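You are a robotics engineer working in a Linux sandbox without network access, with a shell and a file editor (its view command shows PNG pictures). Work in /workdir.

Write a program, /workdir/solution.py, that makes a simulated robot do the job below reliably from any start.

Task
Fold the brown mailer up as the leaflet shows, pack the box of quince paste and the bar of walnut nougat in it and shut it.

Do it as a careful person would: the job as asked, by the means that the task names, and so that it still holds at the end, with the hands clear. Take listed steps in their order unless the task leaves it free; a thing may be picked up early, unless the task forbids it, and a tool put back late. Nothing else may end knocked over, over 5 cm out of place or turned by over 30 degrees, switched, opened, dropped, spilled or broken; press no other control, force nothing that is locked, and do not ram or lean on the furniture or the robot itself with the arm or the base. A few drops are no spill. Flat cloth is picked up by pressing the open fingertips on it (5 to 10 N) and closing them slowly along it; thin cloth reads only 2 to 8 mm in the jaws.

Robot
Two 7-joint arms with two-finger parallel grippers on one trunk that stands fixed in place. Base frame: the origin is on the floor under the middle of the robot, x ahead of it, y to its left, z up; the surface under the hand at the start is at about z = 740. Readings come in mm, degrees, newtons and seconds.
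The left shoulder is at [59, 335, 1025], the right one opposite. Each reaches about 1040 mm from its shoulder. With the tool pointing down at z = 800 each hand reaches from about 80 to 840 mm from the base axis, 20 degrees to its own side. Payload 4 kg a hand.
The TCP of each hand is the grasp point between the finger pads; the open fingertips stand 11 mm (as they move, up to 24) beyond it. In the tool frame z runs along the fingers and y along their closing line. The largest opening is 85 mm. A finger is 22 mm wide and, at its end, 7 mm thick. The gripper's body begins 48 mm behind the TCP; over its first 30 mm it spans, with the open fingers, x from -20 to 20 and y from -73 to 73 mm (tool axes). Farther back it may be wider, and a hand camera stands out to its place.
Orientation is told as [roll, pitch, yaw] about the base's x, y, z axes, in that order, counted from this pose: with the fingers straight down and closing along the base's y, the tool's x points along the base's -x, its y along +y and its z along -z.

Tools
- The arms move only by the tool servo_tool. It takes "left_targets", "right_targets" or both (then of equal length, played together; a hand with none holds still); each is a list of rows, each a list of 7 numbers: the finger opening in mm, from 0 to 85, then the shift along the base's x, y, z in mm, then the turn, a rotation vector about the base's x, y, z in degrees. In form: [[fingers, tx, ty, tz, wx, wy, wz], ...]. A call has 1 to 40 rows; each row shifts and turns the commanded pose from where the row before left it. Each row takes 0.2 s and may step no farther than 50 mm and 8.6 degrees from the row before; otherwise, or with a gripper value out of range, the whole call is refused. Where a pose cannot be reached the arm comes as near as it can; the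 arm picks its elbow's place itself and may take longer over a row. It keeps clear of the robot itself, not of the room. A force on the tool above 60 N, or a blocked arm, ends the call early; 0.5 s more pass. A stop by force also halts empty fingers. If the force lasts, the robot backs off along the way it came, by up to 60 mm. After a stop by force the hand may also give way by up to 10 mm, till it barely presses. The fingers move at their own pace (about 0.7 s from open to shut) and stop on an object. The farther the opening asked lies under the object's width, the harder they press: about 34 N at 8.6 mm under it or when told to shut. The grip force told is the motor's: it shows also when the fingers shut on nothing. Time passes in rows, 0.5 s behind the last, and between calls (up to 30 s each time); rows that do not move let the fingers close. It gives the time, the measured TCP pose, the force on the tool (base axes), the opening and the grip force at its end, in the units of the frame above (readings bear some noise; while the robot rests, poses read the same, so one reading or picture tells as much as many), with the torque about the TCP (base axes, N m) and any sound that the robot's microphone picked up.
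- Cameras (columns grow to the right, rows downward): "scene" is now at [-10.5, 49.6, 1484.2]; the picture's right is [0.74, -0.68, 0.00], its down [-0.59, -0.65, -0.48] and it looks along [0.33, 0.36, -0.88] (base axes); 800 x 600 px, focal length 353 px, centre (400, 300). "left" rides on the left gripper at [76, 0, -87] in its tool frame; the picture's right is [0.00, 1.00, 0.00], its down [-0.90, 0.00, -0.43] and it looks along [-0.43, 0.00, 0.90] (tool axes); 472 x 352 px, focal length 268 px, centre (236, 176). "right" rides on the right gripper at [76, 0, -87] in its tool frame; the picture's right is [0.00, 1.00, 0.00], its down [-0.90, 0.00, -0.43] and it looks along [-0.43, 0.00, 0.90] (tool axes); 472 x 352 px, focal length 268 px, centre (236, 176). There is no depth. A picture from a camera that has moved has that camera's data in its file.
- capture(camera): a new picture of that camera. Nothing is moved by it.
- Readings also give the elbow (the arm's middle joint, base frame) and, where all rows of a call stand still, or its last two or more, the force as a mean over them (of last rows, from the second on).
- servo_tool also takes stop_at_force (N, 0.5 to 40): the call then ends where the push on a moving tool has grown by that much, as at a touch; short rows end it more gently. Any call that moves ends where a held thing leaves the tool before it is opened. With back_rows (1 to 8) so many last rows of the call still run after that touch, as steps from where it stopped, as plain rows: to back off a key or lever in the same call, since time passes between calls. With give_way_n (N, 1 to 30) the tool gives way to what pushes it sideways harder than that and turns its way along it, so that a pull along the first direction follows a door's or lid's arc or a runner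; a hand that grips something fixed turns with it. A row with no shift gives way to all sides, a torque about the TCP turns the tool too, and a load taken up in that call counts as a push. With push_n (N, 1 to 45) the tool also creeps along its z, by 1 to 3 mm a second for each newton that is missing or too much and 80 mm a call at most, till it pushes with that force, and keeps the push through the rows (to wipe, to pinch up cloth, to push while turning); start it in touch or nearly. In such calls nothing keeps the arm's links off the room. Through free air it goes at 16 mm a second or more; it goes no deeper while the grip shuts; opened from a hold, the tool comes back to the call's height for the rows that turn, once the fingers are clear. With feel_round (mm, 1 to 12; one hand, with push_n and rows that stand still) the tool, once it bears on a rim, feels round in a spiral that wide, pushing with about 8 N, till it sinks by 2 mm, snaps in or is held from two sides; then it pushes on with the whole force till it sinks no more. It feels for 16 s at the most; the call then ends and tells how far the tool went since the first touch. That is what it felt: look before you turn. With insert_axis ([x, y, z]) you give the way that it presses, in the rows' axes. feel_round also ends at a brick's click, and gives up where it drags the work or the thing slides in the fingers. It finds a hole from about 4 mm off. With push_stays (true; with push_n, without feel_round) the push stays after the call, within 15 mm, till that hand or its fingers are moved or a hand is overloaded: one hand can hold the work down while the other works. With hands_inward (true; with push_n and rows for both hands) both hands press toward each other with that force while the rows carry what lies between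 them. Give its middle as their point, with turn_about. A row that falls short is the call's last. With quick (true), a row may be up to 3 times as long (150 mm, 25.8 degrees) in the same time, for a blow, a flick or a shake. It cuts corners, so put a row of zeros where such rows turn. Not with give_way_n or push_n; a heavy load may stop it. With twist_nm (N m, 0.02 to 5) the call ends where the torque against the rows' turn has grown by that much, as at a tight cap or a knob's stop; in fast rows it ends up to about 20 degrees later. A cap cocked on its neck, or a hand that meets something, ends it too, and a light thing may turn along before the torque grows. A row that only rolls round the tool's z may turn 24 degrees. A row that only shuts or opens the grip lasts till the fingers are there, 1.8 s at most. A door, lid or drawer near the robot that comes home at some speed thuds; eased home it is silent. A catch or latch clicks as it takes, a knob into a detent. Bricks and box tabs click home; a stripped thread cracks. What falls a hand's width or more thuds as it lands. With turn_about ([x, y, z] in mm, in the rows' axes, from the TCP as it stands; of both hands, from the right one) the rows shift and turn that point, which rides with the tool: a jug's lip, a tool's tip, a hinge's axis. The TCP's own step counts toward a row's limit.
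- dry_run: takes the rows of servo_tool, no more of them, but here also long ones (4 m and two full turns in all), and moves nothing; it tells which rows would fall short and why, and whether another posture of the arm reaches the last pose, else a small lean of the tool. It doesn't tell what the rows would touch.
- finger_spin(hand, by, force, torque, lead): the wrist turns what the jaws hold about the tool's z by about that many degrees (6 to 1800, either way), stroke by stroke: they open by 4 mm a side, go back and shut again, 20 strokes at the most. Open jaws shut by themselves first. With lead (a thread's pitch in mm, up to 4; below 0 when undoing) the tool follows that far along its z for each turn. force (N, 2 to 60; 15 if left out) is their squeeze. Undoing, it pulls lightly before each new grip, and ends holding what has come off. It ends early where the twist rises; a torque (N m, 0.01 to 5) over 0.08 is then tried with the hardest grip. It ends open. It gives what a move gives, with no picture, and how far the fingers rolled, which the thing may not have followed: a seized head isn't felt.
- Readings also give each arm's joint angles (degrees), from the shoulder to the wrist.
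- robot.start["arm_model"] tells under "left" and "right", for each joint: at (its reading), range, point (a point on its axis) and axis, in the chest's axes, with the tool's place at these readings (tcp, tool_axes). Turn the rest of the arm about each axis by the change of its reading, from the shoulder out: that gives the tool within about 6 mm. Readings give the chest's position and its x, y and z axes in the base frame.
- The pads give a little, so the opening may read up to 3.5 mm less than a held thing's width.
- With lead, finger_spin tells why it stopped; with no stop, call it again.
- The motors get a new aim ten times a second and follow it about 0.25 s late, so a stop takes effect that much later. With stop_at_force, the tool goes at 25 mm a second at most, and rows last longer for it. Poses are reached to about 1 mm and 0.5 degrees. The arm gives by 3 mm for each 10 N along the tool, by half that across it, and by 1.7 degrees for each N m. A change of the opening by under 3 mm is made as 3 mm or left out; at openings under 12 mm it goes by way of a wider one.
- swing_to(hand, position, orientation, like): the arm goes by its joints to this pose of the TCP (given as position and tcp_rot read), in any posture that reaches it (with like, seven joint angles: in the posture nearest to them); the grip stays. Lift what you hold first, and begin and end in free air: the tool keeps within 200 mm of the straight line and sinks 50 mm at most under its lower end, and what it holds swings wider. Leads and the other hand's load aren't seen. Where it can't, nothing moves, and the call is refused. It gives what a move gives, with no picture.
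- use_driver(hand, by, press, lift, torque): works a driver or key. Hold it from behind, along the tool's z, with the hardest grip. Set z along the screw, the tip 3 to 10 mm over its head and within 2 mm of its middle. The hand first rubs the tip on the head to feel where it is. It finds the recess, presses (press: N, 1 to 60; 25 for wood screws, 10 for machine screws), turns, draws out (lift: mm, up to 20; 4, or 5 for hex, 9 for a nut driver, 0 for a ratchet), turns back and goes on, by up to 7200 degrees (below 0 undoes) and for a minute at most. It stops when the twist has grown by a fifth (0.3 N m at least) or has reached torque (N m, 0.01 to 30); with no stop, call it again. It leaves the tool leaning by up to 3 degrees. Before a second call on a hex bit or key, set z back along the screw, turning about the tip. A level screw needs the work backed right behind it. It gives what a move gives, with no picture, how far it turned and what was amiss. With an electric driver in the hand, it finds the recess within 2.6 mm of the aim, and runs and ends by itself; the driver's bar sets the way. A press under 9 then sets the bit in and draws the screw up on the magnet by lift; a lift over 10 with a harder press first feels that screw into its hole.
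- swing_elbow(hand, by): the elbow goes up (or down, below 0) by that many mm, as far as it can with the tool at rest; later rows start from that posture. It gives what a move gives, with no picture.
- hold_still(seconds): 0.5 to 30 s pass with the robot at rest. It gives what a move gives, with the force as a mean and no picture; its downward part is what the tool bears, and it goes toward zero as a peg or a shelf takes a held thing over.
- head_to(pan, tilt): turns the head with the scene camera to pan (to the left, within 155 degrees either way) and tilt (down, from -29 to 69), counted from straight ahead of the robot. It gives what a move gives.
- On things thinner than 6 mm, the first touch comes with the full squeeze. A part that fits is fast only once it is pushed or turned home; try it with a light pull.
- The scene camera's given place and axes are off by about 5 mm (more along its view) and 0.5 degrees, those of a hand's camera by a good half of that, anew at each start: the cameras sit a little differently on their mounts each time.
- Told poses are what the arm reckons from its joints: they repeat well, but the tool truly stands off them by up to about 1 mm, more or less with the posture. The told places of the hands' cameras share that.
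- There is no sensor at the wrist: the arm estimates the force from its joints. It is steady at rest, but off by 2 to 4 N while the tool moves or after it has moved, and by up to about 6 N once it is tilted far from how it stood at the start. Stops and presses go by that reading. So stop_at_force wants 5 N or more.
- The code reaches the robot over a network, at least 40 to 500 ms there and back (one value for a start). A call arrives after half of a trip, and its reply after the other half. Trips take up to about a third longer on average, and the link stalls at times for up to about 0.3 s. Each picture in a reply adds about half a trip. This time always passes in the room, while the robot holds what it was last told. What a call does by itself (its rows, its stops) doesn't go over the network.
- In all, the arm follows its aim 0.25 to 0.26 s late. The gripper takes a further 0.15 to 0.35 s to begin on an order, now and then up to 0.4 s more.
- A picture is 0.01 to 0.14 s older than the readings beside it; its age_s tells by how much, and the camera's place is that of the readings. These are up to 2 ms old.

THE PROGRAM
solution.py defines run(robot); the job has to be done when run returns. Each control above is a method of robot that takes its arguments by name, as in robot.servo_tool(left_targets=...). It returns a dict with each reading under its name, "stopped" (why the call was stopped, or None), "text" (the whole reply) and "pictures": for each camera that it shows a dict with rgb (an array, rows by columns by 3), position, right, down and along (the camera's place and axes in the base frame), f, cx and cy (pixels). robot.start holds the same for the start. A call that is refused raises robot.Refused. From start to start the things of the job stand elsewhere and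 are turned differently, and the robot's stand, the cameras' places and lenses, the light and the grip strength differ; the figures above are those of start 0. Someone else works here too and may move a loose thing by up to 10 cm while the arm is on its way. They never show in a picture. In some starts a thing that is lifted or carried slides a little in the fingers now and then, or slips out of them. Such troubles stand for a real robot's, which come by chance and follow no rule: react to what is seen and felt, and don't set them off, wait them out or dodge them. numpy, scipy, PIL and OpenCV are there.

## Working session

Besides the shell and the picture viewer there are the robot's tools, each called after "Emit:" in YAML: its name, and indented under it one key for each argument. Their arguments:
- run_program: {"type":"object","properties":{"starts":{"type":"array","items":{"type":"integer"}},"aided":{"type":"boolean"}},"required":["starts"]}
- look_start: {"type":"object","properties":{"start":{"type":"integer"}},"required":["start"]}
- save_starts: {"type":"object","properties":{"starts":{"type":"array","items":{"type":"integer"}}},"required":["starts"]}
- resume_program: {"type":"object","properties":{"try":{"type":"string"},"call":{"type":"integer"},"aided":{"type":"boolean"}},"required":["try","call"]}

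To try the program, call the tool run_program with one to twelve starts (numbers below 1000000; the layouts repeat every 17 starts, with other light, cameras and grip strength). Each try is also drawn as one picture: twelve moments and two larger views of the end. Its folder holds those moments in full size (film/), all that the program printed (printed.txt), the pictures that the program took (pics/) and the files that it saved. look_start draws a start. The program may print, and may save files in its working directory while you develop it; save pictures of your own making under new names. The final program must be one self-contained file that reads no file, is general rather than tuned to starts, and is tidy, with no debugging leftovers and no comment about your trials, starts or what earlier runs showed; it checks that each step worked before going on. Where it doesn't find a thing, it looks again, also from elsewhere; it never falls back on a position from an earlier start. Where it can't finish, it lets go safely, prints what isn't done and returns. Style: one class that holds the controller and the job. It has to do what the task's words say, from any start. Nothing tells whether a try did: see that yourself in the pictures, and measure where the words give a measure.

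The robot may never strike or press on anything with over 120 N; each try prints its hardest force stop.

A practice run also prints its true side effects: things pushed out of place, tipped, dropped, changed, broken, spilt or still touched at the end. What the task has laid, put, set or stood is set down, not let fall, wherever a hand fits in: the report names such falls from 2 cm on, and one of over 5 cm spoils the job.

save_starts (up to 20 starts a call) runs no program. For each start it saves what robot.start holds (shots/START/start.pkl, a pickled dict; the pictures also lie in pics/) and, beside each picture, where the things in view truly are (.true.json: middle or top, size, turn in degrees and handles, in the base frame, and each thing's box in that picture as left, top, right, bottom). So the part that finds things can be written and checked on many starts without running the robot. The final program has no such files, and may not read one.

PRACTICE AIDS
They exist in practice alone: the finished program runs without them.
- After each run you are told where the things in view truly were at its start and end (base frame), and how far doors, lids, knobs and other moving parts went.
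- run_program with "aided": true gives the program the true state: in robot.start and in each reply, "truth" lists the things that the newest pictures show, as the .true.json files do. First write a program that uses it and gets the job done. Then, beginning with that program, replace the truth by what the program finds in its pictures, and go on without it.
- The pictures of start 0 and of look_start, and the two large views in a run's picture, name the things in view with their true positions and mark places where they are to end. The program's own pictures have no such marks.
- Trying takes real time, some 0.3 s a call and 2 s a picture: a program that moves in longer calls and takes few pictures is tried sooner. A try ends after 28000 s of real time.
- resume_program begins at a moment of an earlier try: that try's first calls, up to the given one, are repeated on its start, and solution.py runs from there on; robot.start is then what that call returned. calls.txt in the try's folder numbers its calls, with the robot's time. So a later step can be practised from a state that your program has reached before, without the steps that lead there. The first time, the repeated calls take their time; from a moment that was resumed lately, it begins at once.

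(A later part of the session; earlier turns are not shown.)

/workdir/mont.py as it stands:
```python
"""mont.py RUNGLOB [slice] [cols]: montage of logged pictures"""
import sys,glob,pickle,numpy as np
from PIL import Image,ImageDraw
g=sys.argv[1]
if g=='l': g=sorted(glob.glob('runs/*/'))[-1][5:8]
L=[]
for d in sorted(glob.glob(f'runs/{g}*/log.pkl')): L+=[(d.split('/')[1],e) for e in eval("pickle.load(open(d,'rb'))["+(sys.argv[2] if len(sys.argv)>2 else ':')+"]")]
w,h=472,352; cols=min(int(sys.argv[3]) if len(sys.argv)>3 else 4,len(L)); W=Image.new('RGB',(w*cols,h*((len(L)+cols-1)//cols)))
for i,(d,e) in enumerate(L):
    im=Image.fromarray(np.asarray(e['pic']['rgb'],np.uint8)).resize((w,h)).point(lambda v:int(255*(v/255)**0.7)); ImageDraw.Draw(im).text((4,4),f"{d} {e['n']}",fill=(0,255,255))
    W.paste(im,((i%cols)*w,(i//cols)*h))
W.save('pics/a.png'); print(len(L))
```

Emit:
run_program:
  starts: [4,3]
  aided: true

```text
start 4: the program ran to its end; ended at 1093 s after 404 calls; force stops 0; side effects: gift tray was pushed out of place; picture: runs/092_start4/film.png
truly, at the start (base frame, mm): brown mailer middle [404.0, 585.0, 741.0], turned -81.0 degrees; box of quince paste middle [480.0, 243.0, 753.0], turned -135.0 degrees; brown mailer inside top [408.0, 585.0, 743.0], turned -81.0 degrees; bar of walnut nougat middle [402.0, 147.0, 753.0], turned -124.0 degrees; brown mailer right outer wall middle [424.0, 460.0, 741.0], turned to -0.0 degrees (shut 90.0, open 0.0); brown mailer right wall top middle [430.0, 425.0, 741.0], turned to 0.0 degrees (shut 90.0, open 0.0); brown mailer right inner wall middle [435.0, 390.0, 741.0], turned to 0.0 degrees (shut 90.0, open 0.0); brown mailer right back ear middle [509.0, 485.0, 741.0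], turned to 0.0 degrees (shut 90.0, open 0.0); brown mailer right front ear middle [336.0, 457.0, 741.0], turned to -0.0 degrees (shut 90.0, open 0.0); brown mailer back wall middle [492.0, 599.0, 741.0], turned to -0.0 degrees (shut 90.0, open 0.0); brown mailer front wall middle [317.0, 571.0, 741.0], turned to 0.0 degrees (shut 90.0, open 0.0); brown mailer right lid wing middle [595.0, 508.0, 741.0], turned to 0.0 degrees (shut 90.0, open 0.0); walnut sweets tray middle [437.0, 190.0, 746.0], turned 141.0 degrees; brown mailer lid middle [578.0, 613.0, 741.0], turned to -0.0 degrees (shut 90.0, open 0.0); brown mailer left outer wall middle [384.0, 709.0, 741.0], turned to -0.0 degrees (shut 90.0, open 0.0); brown mailer left back ear middle [472.0, 712.0, 741.0], turned to 0.0 degrees (shut 90.0, open 0.0)
truly, at the end (base frame, mm): brown mailer middle [502.0, 236.0, 741.0], turned -86.0 degrees; box of quince paste middle [531.0, 246.0, 752.0], turned 94.0 degrees; brown mailer inside top [506.0, 236.0, 743.0], turned -86.0 degrees; bar of walnut nougat middle [481.0, 213.0, 752.0], turned 93.0 degrees; brown mailer tuck flap middle [594.0, 242.0, 940.0], turned to -1.2 degrees (shut 90.0, open 0.0); brown mailer right lid wing middle [555.0, 162.0, 866.0], turned to 100.5 degrees (shut 90.0, open 0.0); brown mailer lid middle [572.0, 241.0, 860.0], turned to -15.1 degrees (shut 90.0, open 0.0); brown mailer left lid wing middle [543.0, 320.0, 866.0], turned to 93.4 degrees (shut 90.0, open 0.0); brown mailer right wall top middle [508.0, 146.0, 807.0], turned to 87.6 degrees (shut 90.0, open 0.0); brown mailer left wall top middle [496.0, 326.0, 807.0], turned to 82.1 degrees (shut 90.0, open 0.0); brown mailer back wall middle [558.0, 240.0, 774.0], turned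 to 90.4 degrees (shut 90.0, open 0.0); brown mailer right outer wall middle [509.0, 143.0, 774.0], turned to 89.6 degrees (shut 90.0, open 0.0); brown mailer front wall middle [446.0, 232.0, 774.0], turned to 90.4 degrees (shut 90.0, open 0.0); brown mailer left inner wall middle [496.0, 322.0, 775.0], turned to 97.2 degrees (shut 90.0, open 0.0); brown mailer left outer wall middle [496.0, 329.0, 774.0], turned to 89.6 degrees (shut 90.0, open 0.0); walnut sweets tray middle [439.0, 12.0, 746.0], turned 90.0 degrees
truly, parts that move: brown mailer right outer wall turns from 90 (shut) to 0 (open) degrees: -0 at the start, -0 to 93.4 on the way, 89.6 at the end; brown mailer right wall top turns from 90 (shut) to 0 (open) degrees: 0 at the start, 0 to 91.1 on the way, 87.6 at the end; brown mailer right inner wall turns from 90 (shut) to 0 (open) degrees: 0 at the start, 0 to 138.2 on the way, 91.7 at the end; brown mailer right back ear turns from 90 (shut) to 0 (open) degrees: 0 at the start, -17.6 to 151.4 on the way, 89.5 at the end; brown mailer right front ear turns from 90 (shut) to 0 (open) degrees: -0 at the start, -35.5 to 157.3 on the way, 89.5 at the end; brown mailer back wall turns from 90 (shut) to 0 (open) degrees: -0 at the start, -0 to 143.6 on the way, 90.4 at the end; brown mailer front wall turns from 90 (shut) to 0 (open) degrees: 0 at the start, 0 to 149.7 on the way, 90.4 at the end; brown mailer right lid wing turns from 90 (shut) to 0 (open) degrees: 0 at the start, -4.4 to 172 on the way, 100.5 at the end
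[11] spots | d(2,2,-0) (250.0,-74.0,403.0,245.0,0.0)
[46] calibrated | d(-0.3,0.8,-0.8) (0.8,-5.1,-0.2,-0.4,0.2,-0.2)
[56] slipped | d(3,1,-1) 
[73] check | d(1.2,0.3,-0.8) F79 lfe-19 SEEN F80 lfe-15
[109] check | d(-0.4,0.1,-0.3) B68 F79 L-16 T-1 SEEN B67 L-14 F80 T-1
[130] check | d(-1.3,-0.6,-0.5) B62 F73 lbe75 lfe84 L-17 SEEN lbe77 lfe79 F75 B63 L-15
[151] check | d(-0.1,2.6,-1.0) B61 F71 rbe77 rfe80 L-21 SEEN rbe77 rfe76 F72 B61 L-20
[204] check | d(-1.6,2.4,-0.3) L-20 T-1 SEEN L-24 T1
[248] check | d(-3.2,1.3,-0.6) L-20 T-1 SEEN L-21 T1
[268] quince paste err(1.2,0.1,-0.4) at(7,-230,13) tilt0
[283] check | d(-2.1,1.2,-0.5) L-20 SEEN L-21
[283] quince paste err(-0.1,1.9,0.9) at(27,8,12) tilt0
[286] walnut nougat err(-0.4,-0.1,0.5) at(-115,-228,13) tilt0
[288] walnut nougat err(-0.3,-0.0,0.4) at(-115,-228,13) tilt0
[299] check | d(-2.1,1.9,-0.5) L-22 SEEN L-23
[299] quince paste err(-0.7,1.5,0.1) at(28,9,12) tilt0
[299] walnut nougat err(-0.1,1.0,-0.0) at(-24,-20,12) tilt0
[330] check | d(2.2,0.8,-1.4) L-15 lW94 T-1 SEEN lW94 L-17 T4
[360] check | d(0.4,1.6,-0.8) L-14 rW93 T-1 SEEN rW80 L-16 T7
[360] RETRY fold the right wing
[382] check | d(0.7,1.8,-0.4) L-15 rW98 T-1 SEEN rW80 L-18 T7
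[382] RETRY fold the right wing
[404] check | d(-0.1,1.3,-0.7) L-15 rW100 T-1 SEEN rW80 L-18 T8
Giving up: could not fold the right wing. Not done: shut the mailer, put the tray back.

start 3: the program ran to its end; ended at 393 s after 109 calls; force stops 0; side effects: gift tray was pushed out of place; picture: runs/092_start3/film.png
truly, at the start (base frame, mm): brown mailer middle [519.0, 579.0, 741.0], turned -136.0 degrees; box of quince paste middle [590.0, 233.0, 753.0], turned -72.0 degrees; brown mailer inside top [522.0, 576.0, 743.0], turned -136.0 degrees; bar of walnut nougat middle [641.0, 120.0, 753.0], turned -61.0 degrees; brown mailer back wall middle [580.0, 514.0, 741.0], turned to -0.0 degrees (shut 90.0, open 0.0); brown mailer right outer wall middle [428.0, 492.0, 741.0], turned to -0.0 degrees (shut 90.0, open 0.0); brown mailer front wall middle [458.0, 643.0, 741.0], turned to 0.0 degrees (shut 90.0, open 0.0); brown mailer right back ear middle [496.0, 436.0, 741.0], turned to 0.0 degrees (shut 90.0, open 0.0); brown mailer right front ear middle [375.0, 563.0, 741.0], turned to -0.0 degrees (shut 90.0, open 0.0); brown mailer right wall top middle [402.0, 467.0, 741.0], turned to 0.0 degrees (shut 90.0, open 0.0); brown mailer right inner wall middle [376.0, 443.0, 741.0], turned to 0.0 degrees (shut 90.0, open 0.0); brown mailer left outer wall middle [610.0, 666.0, 741.0], turned to -0.0 degrees (shut 90.0, open 0.0); brown mailer left back ear middle [663.0, 595.0, 741.0], turned to 0.0 degrees (shut 90.0, open 0.0); brown mailer lid middle [641.0, 451.0, 741.0], turned to -0.0 degrees (shut 90.0, open 0.0); brown mailer left front ear middle [542.0, 722.0, 741.0], turned to -0.0 degrees (shut 90.0, open 0.0); brown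 mailer right lid wing middle [564.0, 378.0, 741.0], turned to 0.0 degrees (shut 90.0, open 0.0)
truly, at the end (base frame, mm): brown mailer middle [451.0, 260.0, 742.0], turned -104.0 degrees; box of quince paste middle [744.0, 8.0, 753.0], turned -6.0 degrees; brown mailer inside top [455.0, 259.0, 743.0], turned -104.0 degrees; bar of walnut nougat middle [868.0, 8.0, 753.0], turned 5.0 degrees; brown mailer back wall middle [538.0, 237.0, 741.0], turned to -0.0 degrees (shut 90.0, open 0.0); brown mailer left back ear middle [565.0, 349.0, 742.0], turned to 0.0 degrees (shut 90.0, open 0.0); brown mailer left outer wall middle [483.0, 382.0, 742.0], turned to 0.0 degrees (shut 90.0, open 0.0); brown mailer lid middle [622.0, 216.0, 742.0], turned to 0.0 degrees (shut 90.0, open 0.0); brown mailer left wall top middle [491.0, 416.0, 742.0], turned to -0.0 degrees (shut 90.0, open 0.0); brown mailer left lid wing middle [649.0, 318.0, 742.0], turned to 0.0 degrees (shut 90.0, open 0.0); brown mailer front wall middle [365.0, 282.0, 742.0], turned to 0.0 degrees (shut 90.0, open 0.0); brown mailer right back ear middle [507.0, 126.0, 742.0], turned to 0.1 degrees (shut 90.0, open 0.0); brown mailer left front ear middle [395.0, 393.0, 742.0], turned to 0.0 degrees (shut 90.0, open 0.0); brown mailer right outer wall middle [420.0, 138.0, 742.0], turned to 0.0 degrees (shut 90.0, open 0.0); brown mailer left inner wall middle [500.0, 451.0, 742.0], turned to 0.0 degrees (shut 90.0, open 0.0); brown mailer right lid wing middle [596.0, 113.0, 742.0], turned to 0.1 degrees (shut 90.0, open 0.0)
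truly, parts that move: brown mailer back wall turns from 90 (shut) to 0 (open) degrees: -0 at the start, -0 to -0 on the way, -0 at the end; brown mailer right outer wall turns from 90 (shut) to 0 (open) degrees: -0 at the start, -0 to -0 on the way, 0 at the end; brown mailer front wall turns from 90 (shut) to 0 (open) degrees: 0 at the start, 0 to 0 on the way, 0 at the end; brown mailer right back ear turns from 90 (shut) to 0 (open) degrees: 0 at the start, 0 to 0.1 on the way, 0.1 at the end; brown mailer right front ear turns from 90 (shut) to 0 (open) degrees: -0 at the start, -0 to -0 on the way, 0 at the end; brown mailer right wall top turns from 90 (shut) to 0 (open) degrees: 0 at the start, 0 to 0 on the way, -0 at the end; brown mailer right inner wall turns from 90 (shut) to 0 (open) degrees: 0 at the start, 0 to 0 on the way, 0 at the end; brown mailer left outer wall turns from 90 (shut) to 0 (open) degrees: -0 at the start, -0 to -0 on the way, 0 at the end
[11] spots | d(1,2,-0) (298.0,-74.0,451.0,245.0,0.0)
[19] slide:708 l(518.6,-184.5,4.9) F(-1,0,1) g4.0/33.6 | d(1,2,-0)  !!Noneleft hand out of reach, approached as far as the arm can: row 30 (row 30: joint 4 at its end (1 is at the shoulder); short by 5.0 mm and 0.0 degrees)
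[22] RETRY slide the tray
Giving up: could not drag the blank. Not done: make room for the blank, fold up the walls, pack the sweets, shut the mailer, put the tray back.
```

```bash
cd /workdir && awk -F'[][]' '$2>=12 && $2<=62' runs/092_start3/moves.txt | grep -v "look:\|swing" | cut -c1-130; python mont.py 092_start3 2:10 4; cp pics/a.png pics/b.png; python mont.py 092_start4 -4: 4
```

```text
[14] ---- slide the tray
[16] slide:699 l(330.1,-126.8,30.3) F(0,0,1) g26.4/0.0 | d(1,2,-0) 
[17] slide:700 l(329.6,-126.6,5.1) F(1,1,1) g26.4/0.1 | d(1,2,-0) 
[18] slide:702 l(329.6,-126.6,4.7) F(1,1,1) g4.0/33.2 | d(1,2,-0) 
[19] slide:708 l(518.6,-184.5,4.9) F(-1,0,1) g4.0/33.6 | d(1,2,-0)  !!Noneleft hand out of reach, approached as far as the arm can
[20] slide:710 l(520.9,-183.3,5.0) F(2,1,1) g26.0/0.1 | d(1,2,-0) 
[22] ---- slide the tray
[23] slide:699 l(516.1,-187.7,30.8) F(1,1,1) g25.6/0.0 | d(1,2,-0) 
[24] slide:700 l(515.8,-188.1,5.3) F(2,1,0) g25.6/0.2 | d(1,2,-0) 
[25] slide:702 l(515.9,-188.1,4.8) F(0,1,0) g4.0/33.8 | d(1,2,-0) 
[26] slide:708 l(520.5,-181.9,4.8) F(0,1,1) g4.0/33.5 | d(1,2,-0) 
[27] slide:710 l(521.6,-181.5,4.9) F(0,1,1) g26.0/0.0 | d(1,2,-0) 
[29] ---- drag the blank
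[31] drag:731 l(64.5,-0.2,13.7) F(0,1,0) g85.2/0.1 | d(1,2,-0) 
[32] drag:732 l(65.0,-0.1,2.8) F(0,-3,9) g85.5/2.2 | d(1,2,-0) 
[33] drag:733 l(66.1,-119.1,3.1) F(0,4,6) g85.5/2.0 | d(-66,-66,-2) 
[37] blank | d(1,2,0) 
[37] ---- drag the blank
[39] drag:731 l(65.7,-0.6,12.4) F(-0,-0,2) g85.2/0.1 | d(1,2,0) 
[40] drag:732 l(65.1,-0.2,2.6) F(-0,-0,10) g85.5/2.1 | d(1,2,0) 
[41] drag:733 l(252.8,-135.7,1.2) F(-1,2,7) g86.8/2.6 | d(-8,-221,27) 
[45] blank | d(1,2,0) 
[45] ---- drag the blank
[47] drag:731 l(65.3,-0.2,12.7) F(2,-1,1) g85.2/0.1 | d(1,2,0) 
[48] drag:732 l(64.9,0.2,2.8) F(-0,0,12) g85.5/1.6 | d(1,2,0) 
[49] drag:733 l(89.7,-10.7,2.3) F(-1,1,8) g86.1/2.3 | d(9,-20,5) 
[53] blank | d(0,2,-1) 
[53] ---- drag the blank
[55] drag:731 l(65.0,-0.7,12.5) F(1,-1,-0) g85.2/0.1 | d(0,2,-1) 
[56] drag:732 l(65.7,-0.5,2.9) F(-2,0,11) g85.5/1.6 | d(0,2,-1) 
[57] drag:733 l(70.0,1.6,2.5) F(-3,3,12) g86.1/2.6 | d(1,0,0) 
[61] blank | d(1,2,-0) 
[61] ---- drag the blank
8
4
```

View /workdir/pics/b.png

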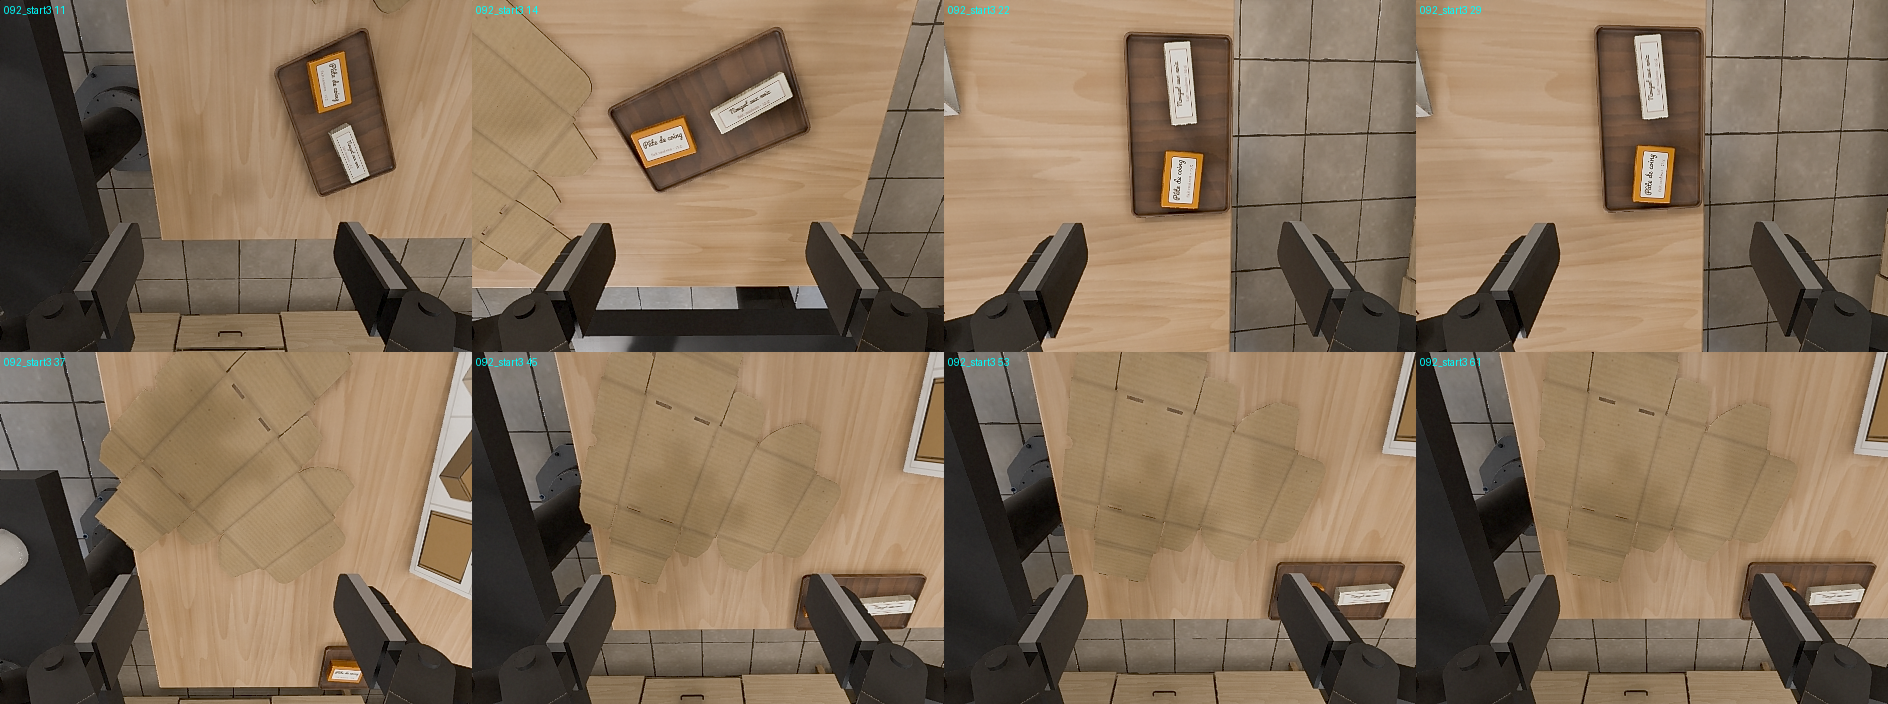

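View /workdir/pics/a.png

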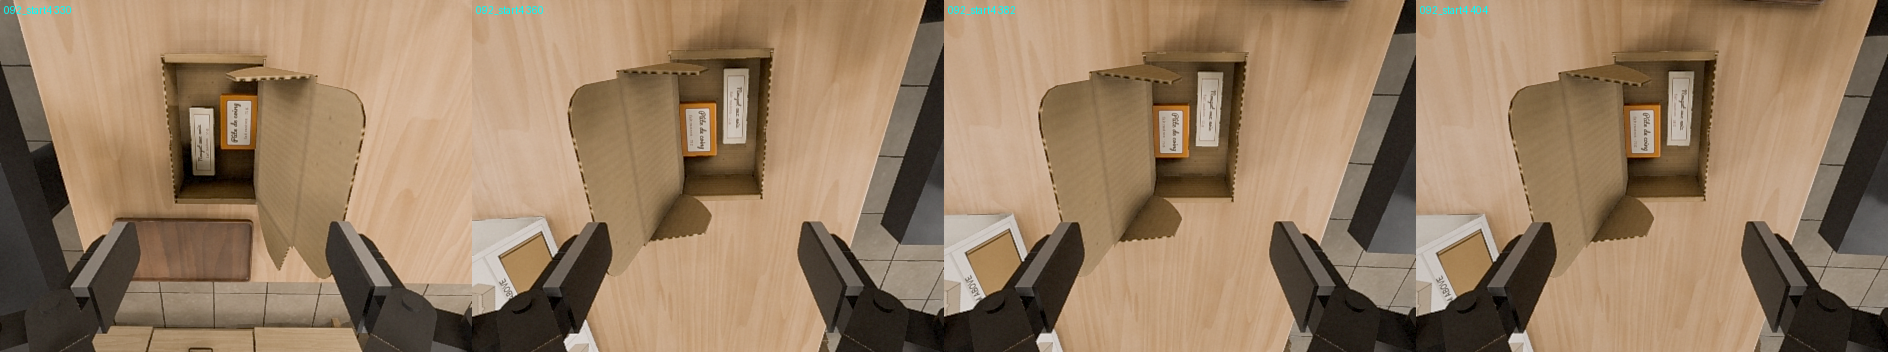

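```bash
cd /workdir && awk -F'[][]' '$2>=299 && $2<=356' runs/092_start4/moves.txt | grep -v "look:\|swing\|park_r" | cut -c1-130
```

```text
[299] check | d(-2.1,1.9,-0.5) L-22 SEEN L-23
[299] quince paste err(-0.7,1.5,0.1) at(28,9,12) tilt0
[299] walnut nougat err(-0.1,1.0,-0.0) at(-24,-20,12) tilt0
[299] ---- fold the left wing
[300] fold_wing:1228 l(-19.9,201.1,269.7) F(2,0,2) g0.0/31.4 | d(-2,2,-0) lT88
[302] hold_wall:1022 r(-36.0,-89.6,109.9) F(0,1,1) g30.0/0.0 | d(-2,2,-0) lT88
[303] hold_wall:1023 r(-36.2,-89.3,29.4) F(2,0,1) g30.0/0.1 | d(-2,2,-0) 
[304] hold_wall:1024 r(-36.3,-89.9,30.1) F(3,1,2) g9.7/43.7 | d(-2,1,1) 
[305] hold_wall:1030 r(-32.0,-86.2,29.8) F(-5,-4,30) g9.7/44.2 | d(2,4,1) 
[306] roll_wing:1196 l(75.3,114.5,240.6) F(1,2,1) g69.9/0.0 | d(-2,0,1) 
[307] roll_wing:1197 l(75.4,114.8,130.6) F(1,-0,1) g69.9/0.0 | d(-2,0,1) lT88
[308] roll_wing:1198 l(57.0,114.8,131.1) F(-1,-0,-0) g2.7/38.1 | d(-1,0,-0) lT88
[309] roll_wing:1201 l(33.6,61.3,132.4) F(4,4,2) g3.1/38.8 | d(-2,1,1) lT88 L-4 lW131 T-4
[310] roll_wing:1203 l(26.1,92.2,131.3) F(-1,2,6) g2.7/38.8 | d(0,0,-0) lT88 lW72
[311] roll_wing:1205 l(34.2,92.3,250.3) F(1,1,1) g39.9/0.0 | d(0,1,-0) L-10 lW66
[313] pinch_wing:1218 l(38.5,167.0,207.5) F(1,0,2) g44.1/0.0 | d(0,2,1) L-10 lW66
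[314] pinch_wing:1219 l(38.3,115.9,137.4) F(1,0,2) g44.1/0.0 | d(0,2,1) lT88 lW66
[315] pinch_wing:1220 l(53.1,51.9,134.5) F(2,3,2) g15.5/1.5 | d(1,2,-0) lT88 L-9 lW159
[316] pinch_wing:1222 l(63.0,50.3,134.0) F(2,5,5) g7.6/21.5 | d(1,2,1) lT88 L-12 lW172
[317] pinch_wing:1223 l(36.1,89.1,137.3) F(2,0,2) g48.1/0.0 | d(1,2,1) lT88 L-16 lW94
[318] pinch_wing:1225 l(35.9,159.9,187.5) F(1,-2,3) g48.1/0.0 | d(1,2,1) lT88 L-16 lW94
[319] let_go_of_wall:1035 r(-33.0,-89.1,27.9) F(2,5,13) g9.7/43.4 | d(0,1,1) lT88 L-16 lW94
[320] let_go_of_wall:1036 r(-35.1,-93.2,17.4) F(2,2,1) g26.5/0.0 | d(-3,0,-1) lT88 L-15 lW94
[321] let_go_of_wall:1037 r(-35.3,-93.2,150.3) F(1,1,0) g26.0/0.0 | d(-3,0,-1) lT88 L-15 lW94
[330] check | d(2.2,0.8,-1.4) L-15 lW94 T-1 SEEN lW94 L-17 T4
[330] ---- fold the right wing
[332] fold_wing:1228 l(-19.8,200.2,270.0) F(-0,1,1) g0.0/26.9 | d(2,1,-1) lT88
[334] hold_wall:1022 l(-36.6,90.1,109.5) F(0,0,0) g30.0/0.0 | d(2,1,-1) lT88
[335] hold_wall:1023 l(-35.8,90.2,30.8) F(1,1,5) g30.0/0.1 | d(1,1,-0) lT88
[336] hold_wall:1024 l(-36.1,89.8,30.9) F(2,-1,4) g9.7/43.9 | d(1,-0,-0) lT87 lI93
[337] hold_wall:1030 l(-36.1,89.7,30.8) F(-5,1,33) g9.7/43.8 | d(1,-0,-0) lT87 lI93
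[338] roll_wing:1196 r(75.8,-115.8,240.8) F(1,2,2) g70.3/0.1 | d(1,-0,-0) lT87 lI93
[339] roll_wing:1197 r(76.1,-115.1,131.3) F(1,1,1) g70.3/0.1 | d(1,-0,-0) lT87 lI93
[340] roll_wing:1198 r(57.2,-115.2,130.9) F(3,3,0) g2.7/38.7 | d(1,-0,-0) lT87 lI93
[341] roll_wing:1201 r(32.3,-61.7,131.9) F(5,2,3) g3.1/39.1 | d(0,-1,-0) lT87 lI94 L-4 rW131 T-4
[342] roll_wing:1203 r(25.7,-91.8,130.3) F(3,-2,1) g2.7/38.4 | d(2,-0,1) lT87 lI94 rW73
[343] roll_wing:1205 r(33.6,-90.9,251.7) F(1,1,1) g39.9/0.0 | d(3,-0,1) lT87 lI94 L-10 rW66
[345] pinch_wing:1218 r(39.1,-166.9,206.4) F(2,-0,2) g44.1/0.0 | d(3,-0,1) lT87 lI94 L-10 rW66
[346] pinch_wing:1219 r(38.7,-116.5,136.3) F(2,1,2) g44.1/0.0 | d(3,-0,-0) lT87 lI94 rW66
[347] pinch_wing:1220 r(53.8,-51.9,133.9) F(3,-2,4) g17.6/2.0 | d(3,-0,1) lT87 lI94 L-10 rW156
[348] pinch_wing:1222 r(63.9,-51.1,132.3) F(3,-6,4) g7.6/34.4 | d(3,-0,1) lT86 lI94 L-11 rW172
[349] pinch_wing:1223 r(35.9,-88.7,137.2) F(2,-1,1) g48.1/0.0 | d(3,-0,1) lT86 lI94 L-14 rW94
[350] pinch_wing:1225 r(36.1,-159.1,186.3) F(2,0,3) g48.1/0.0 | d(3,-0,1) lT86 lI94 L-14 rW93
[351] let_go_of_wall:1035 l(-35.1,89.2,30.6) F(1,-0,7) g9.7/44.2 | d(2,-0,1) lT86 lI94 L-14 rW93
[352] let_go_of_wall:1036 l(-34.2,90.1,30.7) F(0,1,7) g26.0/0.1 | d(2,-2,1) lT85 lI94 L-14 rW93
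[353] let_go_of_wall:1037 l(-33.8,89.9,149.4) F(2,1,1) g26.0/0.0 | d(2,-2,1) lT85 lI94 L-14 rW93
```

```bash
cd /workdir && ls && wc -l src/* && cat mk && cat ex/all.py && cat src/p0.py
```

```text
__pycache__
ex
film.py
geo.py
last
lib.py
maps.py
mk
mont.py
mv.sh
off.py
pics
runs
shots
solution.py
src
src_v1
start0
steps.py
util.py
v1.py
v2.py
v3.py
w1.py
w10.py
w11.py
w2.py
w3.py
w4.py
w5.py
w6.py
w7.py
w8.py
w9.py
   62 src/dbg.py
  202 src/p0.py
  202 src/p1.py
  223 src/p2.py
  149 src/p3.py
  305 src/p4.py
  223 src/p5.py
   43 src/p6.py
 1409 total
#!/bin/bash
# mk JOB [RUN CALL]
cd /workdir; cat src/p[0-9].py src/dbg.py ex/$1.py > solution.py
if [ -n "$2" ]; then python - <<P >> solution.py
import pickle,glob,zlib,base64
print('STATE=',base64.b64encode(zlib.compress(pickle.dumps(pickle.load(open(glob.glob('runs/$2*/state.pkl')[0],'rb'))[$3]))))
P
fi
python -m py_compile solution.py
def job(c):
    c.work()
"""Folds the mailer, packs the quince paste and the nougat in it, and shuts it.

Lengths are in mm, angles in degrees, forces in N. The mailer's frame has its origin on the
table under the middle of the mailer's floor, with X toward the lid and Y to the left.
A "place" is (x, y, heading) of a thing on the table, in the base frame.
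"""
from contextlib import suppress
from itertools import product

import cv2
import numpy as np
from scipy.optimize import least_squares
from scipy.spatial.transform import Rotation

LEFT, RIGHT = 'left', 'right'
SIGN = {LEFT: 1, RIGHT: -1}
OTHER = {LEFT: RIGHT, RIGHT: LEFT}
TABLE = 740.0
DOWN = np.diag([-1.0, 1.0, -1.0])
ARM_REACH = 716  # from shoulder to wrist, with a little to spare
WRIST_TO_TCP = 310
YAW_ALONG = {LEFT: -360, RIGHT: 0}  # jaws close along Y, camera toward the robot
YAW_ACROSS = {LEFT: -270, RIGHT: -90}  # jaws close along X, camera toward the other hand
ELBOW = {LEFT: 45, RIGHT: 15}  # how far it is swivelled outward
ELBOW_OUT = {LEFT: (-35, 55, -45, 90, 40, 55, 0), RIGHT: (35, 45, -30, 80, 25, 60, 0)}

# Entries of a hand's pose vector, see pose().
YAW, GAP, GRIP = 3, 6, 9

TRAY, QUINCE, NOUGAT = 'tray', 'box of quince paste', 'bar of walnut nougat'
SIZE = {TRAY: (240, 140, 12), QUINCE: (75, 50, 19), NOUGAT: (100, 32, 18)}
TRAY_FLOOR = 4
# How a sweet is taken: its size between the jaws, their opening, the hand's yaw against the
# sweet's length, and how far the sweet's middle lies from the jaws.
GRASP = {QUINCE: (75, 85, -270, 0), NOUGAT: (32, 52, -180, -18)}
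# Where it is set down in the box, with the yaw and the lean that keep the hand off the walls.
BERTH = {QUINCE: ((27, 8), -360, (-8, 0)), NOUGAT: ((-22, -22), -270, (15, 0))}
CARD = 3
LID_HINGE = np.array([57.6, 66.4])  # X and height, once the walls are up
LID_LENGTH = 109.7
WORK_AREA = (450, 170)  # on the table, within easy reach of both hands
CLEAR = 270  # fingertips this high pass over the standing lid
CARD_TINT = 0.11  # how much yellower than the table the card looks, see tint()

PLAN_STEP = 4  # a grid over the table, for searching and for finding room
PLAN = np.dstack(np.meshgrid(np.arange(40, 1240, PLAN_STEP), np.arange(-800, 1280, PLAN_STEP)))


def vec(*values):
    return np.array(values, float)


def unit(angle):
    return vec(np.cos(np.radians(angle)), np.sin(np.radians(angle)))


def bearing(direction):
    return np.degrees(np.arctan2(direction[1], direction[0]))


def wrap(angle, period=360):
    return (angle + period / 2) % period - period / 2


def turn(*rotation_vector):
    return Rotation.from_rotvec(rotation_vector, degrees=True).as_matrix()


def chain(lengths, bends):
    """End of a row of hinged panels, seen along the hinges."""
    return sum(length * unit(angle) for length, angle in zip(lengths, np.cumsum(bends)))


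def on_table(place, points):
    """Base-frame coordinates of points given in the frame of a place."""
    return np.asarray(points, float) @ turn(0, 0, place[2]).T + (place[0], place[1], TABLE)


def pose(point, yaw, lean=(0, 0), gap=0, offset=(0, 0), grip=None):
    """A hand's pose as a vector that can be interpolated.

    point lies level with the fingertips, offset (tool x, y) from their middle. lean is the
    way and the angle by which the wrist leans. gap is the opening that the fingers will
    have, grip the opening that is asked for.
    """
    return vec(*point, yaw, *lean, gap, *offset, gap if grip is None else grip)


RIGHT_PARK = pose((330, -480, TABLE + 310), -70)
LEFT_PARK = pose((450, 600, TABLE + 340), -90)


def raised(q, height):
    return q + np.eye(len(q))[2] * height


def jaws(q, gap, grip=None):
    q = q.copy()
    q[GAP], q[GRIP] = gap, gap if grip is None else grip
    return q


def tip_in_tool(q):
    """The pose's point in the tool frame: the fingertips advance as they close."""
    return vec(q[7], q[8], np.sqrt(57 ** 2 - (q[GAP] / 2 - 5.5) ** 2) - 32.6)


def tool_frame(q):
    axes = turn(-q[5], q[4], 0) @ turn(0, 0, q[YAW]) @ DOWN
    return q[:3] - axes @ tip_in_tool(q), axes


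def lean_and_yaw(rotation):
    """Splits a rotation of the upright hand into a yaw and a following lean."""
    wrist = rotation[:, 2]
    lean = unit(bearing(wrist)) * np.degrees(np.arccos(np.clip(wrist[2], -1, 1)))
    return lean, bearing((turn(lean[1], -lean[0], 0) @ rotation)[:, 0])


def rectangle(x0, x1, y0, y1):
    return [(x0, y0), (x1, y0), (x1, y1), (x0, y1)]


def prism(outline, bottom, top):
    return np.array([(x, y, z) for x, y in outline for z in (bottom, top)], float)


def block(name, place, floor=0):
    length, width, height = SIZE[name]
    outline = rectangle(-length / 2, length / 2, -width / 2, width / 2)
    return on_table(place, prism(outline, floor, floor + height))


def on_lid(lid, along, tuck=0, down=0, out=0):
    """(X, height) of a point along the lid, down the tuck flap and out from their face."""
    return LID_HINGE + chain((along, down, out), (90 + lid, tuck, -90))


def flat_blank():
    """The flaps of the blank: name -> (parent, point of the hinge, way out, outline)."""
    tuck = [(231.3, 78), (270, 78), (284, 72), (290, 58)]
    ear = [(59, 90), (119, 90), (119, 108), (112, 130), (100, 142), (59, 142)]
    wing = [(124, 82), (132, 101), (148, 119), (168, 133), (186, 139), (203, 135), (212, 120),
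            (222, 82)]
    flaps = {
        'front wall': ('floor', (-56.5, 0), 180, rectangle(-121, -56.5, -90, 90)),
        'back wall': ('floor', (56.6, 0), 0, rectangle(56.6, 121.6, -90, 90)),
        'lid': ('back wall', (121.6, 0), 0, rectangle(121.6, 231.3, -82, 82)),
        'tuck flap': ('lid', (231.3, 0), 0, tuck + [(x, -y) for x, y in tuck]),
    }
    for side, sign in SIGN.items():
        for name, parent, hinge, outline in (
                ('front ear', 'front wall', 90, [(-x, y) for x, y in ear]),
                ('back ear', 'back wall', 90, ear),
                ('lid wing', 'lid', 82, wing),
                ('outer wall', 'floor', 93.2, rectangle(-57, 57, 93.2, 158.3)),
                ('wall top', f'{side} outer wall', 158.3, rectangle(-57, 57, 158.3, 165.2)),
                ('inner wall', f'{side} wall top', 165.2, rectangle(-54, 54, 165.2, 228))):
            flaps[f'{side} {name}'] = (parent, (0, sign * hinge), sign * 90,
                                       [(x, sign * y) for x, y in outline])
    return flaps


FLAPS = flat_blank()


def mailer_panels(place, bends):
    """Corner points of every panel, with the hinges bent as given."""
    moves = {'floor': (np.eye(3), np.zeros(3))}
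    panels = [prism(rectangle(-56.5, 56.6, -93.2, 93.2), 0, CARD)]
    for name, (parent, hinge, way, outline) in FLAPS.items():
        rotation, shift = moves[parent]
        bend, pivot = turn(*unit(way - 90) * bends[name], 0), vec(*hinge, CARD / 2)
        moves[name] = rotation @ bend, shift + rotation @ (pivot - bend @ pivot)
        panels.append(prism(outline, 0, CARD) @ moves[name][0].T + moves[name][1])
    return [on_table(place, panel) for panel in panels]


def smooth(image, sigma):
    return cv2.GaussianBlur(image.astype(np.float32), (0, 0), sigma)


def grown(mask, pixels):
    """A mask widened by so many pixels, or narrowed where that is below 0."""
    disc = cv2.getStructuringElement(cv2.MORPH_ELLIPSE, (2 * abs(pixels) + 1,) * 2)
    return (cv2.dilate if pixels > 0 else cv2.erode)(mask.astype(np.uint8), disc) > 0


def painted(size, point_sets):
    """The union of the convex hulls of sets of (column, row) points, with soft edges."""
    canvas = np.zeros((2 * size[0], 2 * size[1]), np.uint8)
    for points in point_sets:
        hull = cv2.convexHull(np.round(np.clip(2 * points + 0.5, -9e3, 9e3) * 16).astype(np.int32))
        cv2.fillConvexPoly(canvas, hull, 255, shift=4)
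    return cv2.resize(canvas, size[::-1], interpolation=cv2.INTER_AREA).astype(np.float32) / 255


def plan_mask(bodies):
    """What the bodies cover on the plan of the table."""
    return painted(PLAN.shape[:2], [(body[:, :2] - PLAN[0, 0]) / PLAN_STEP for body in bodies])
```

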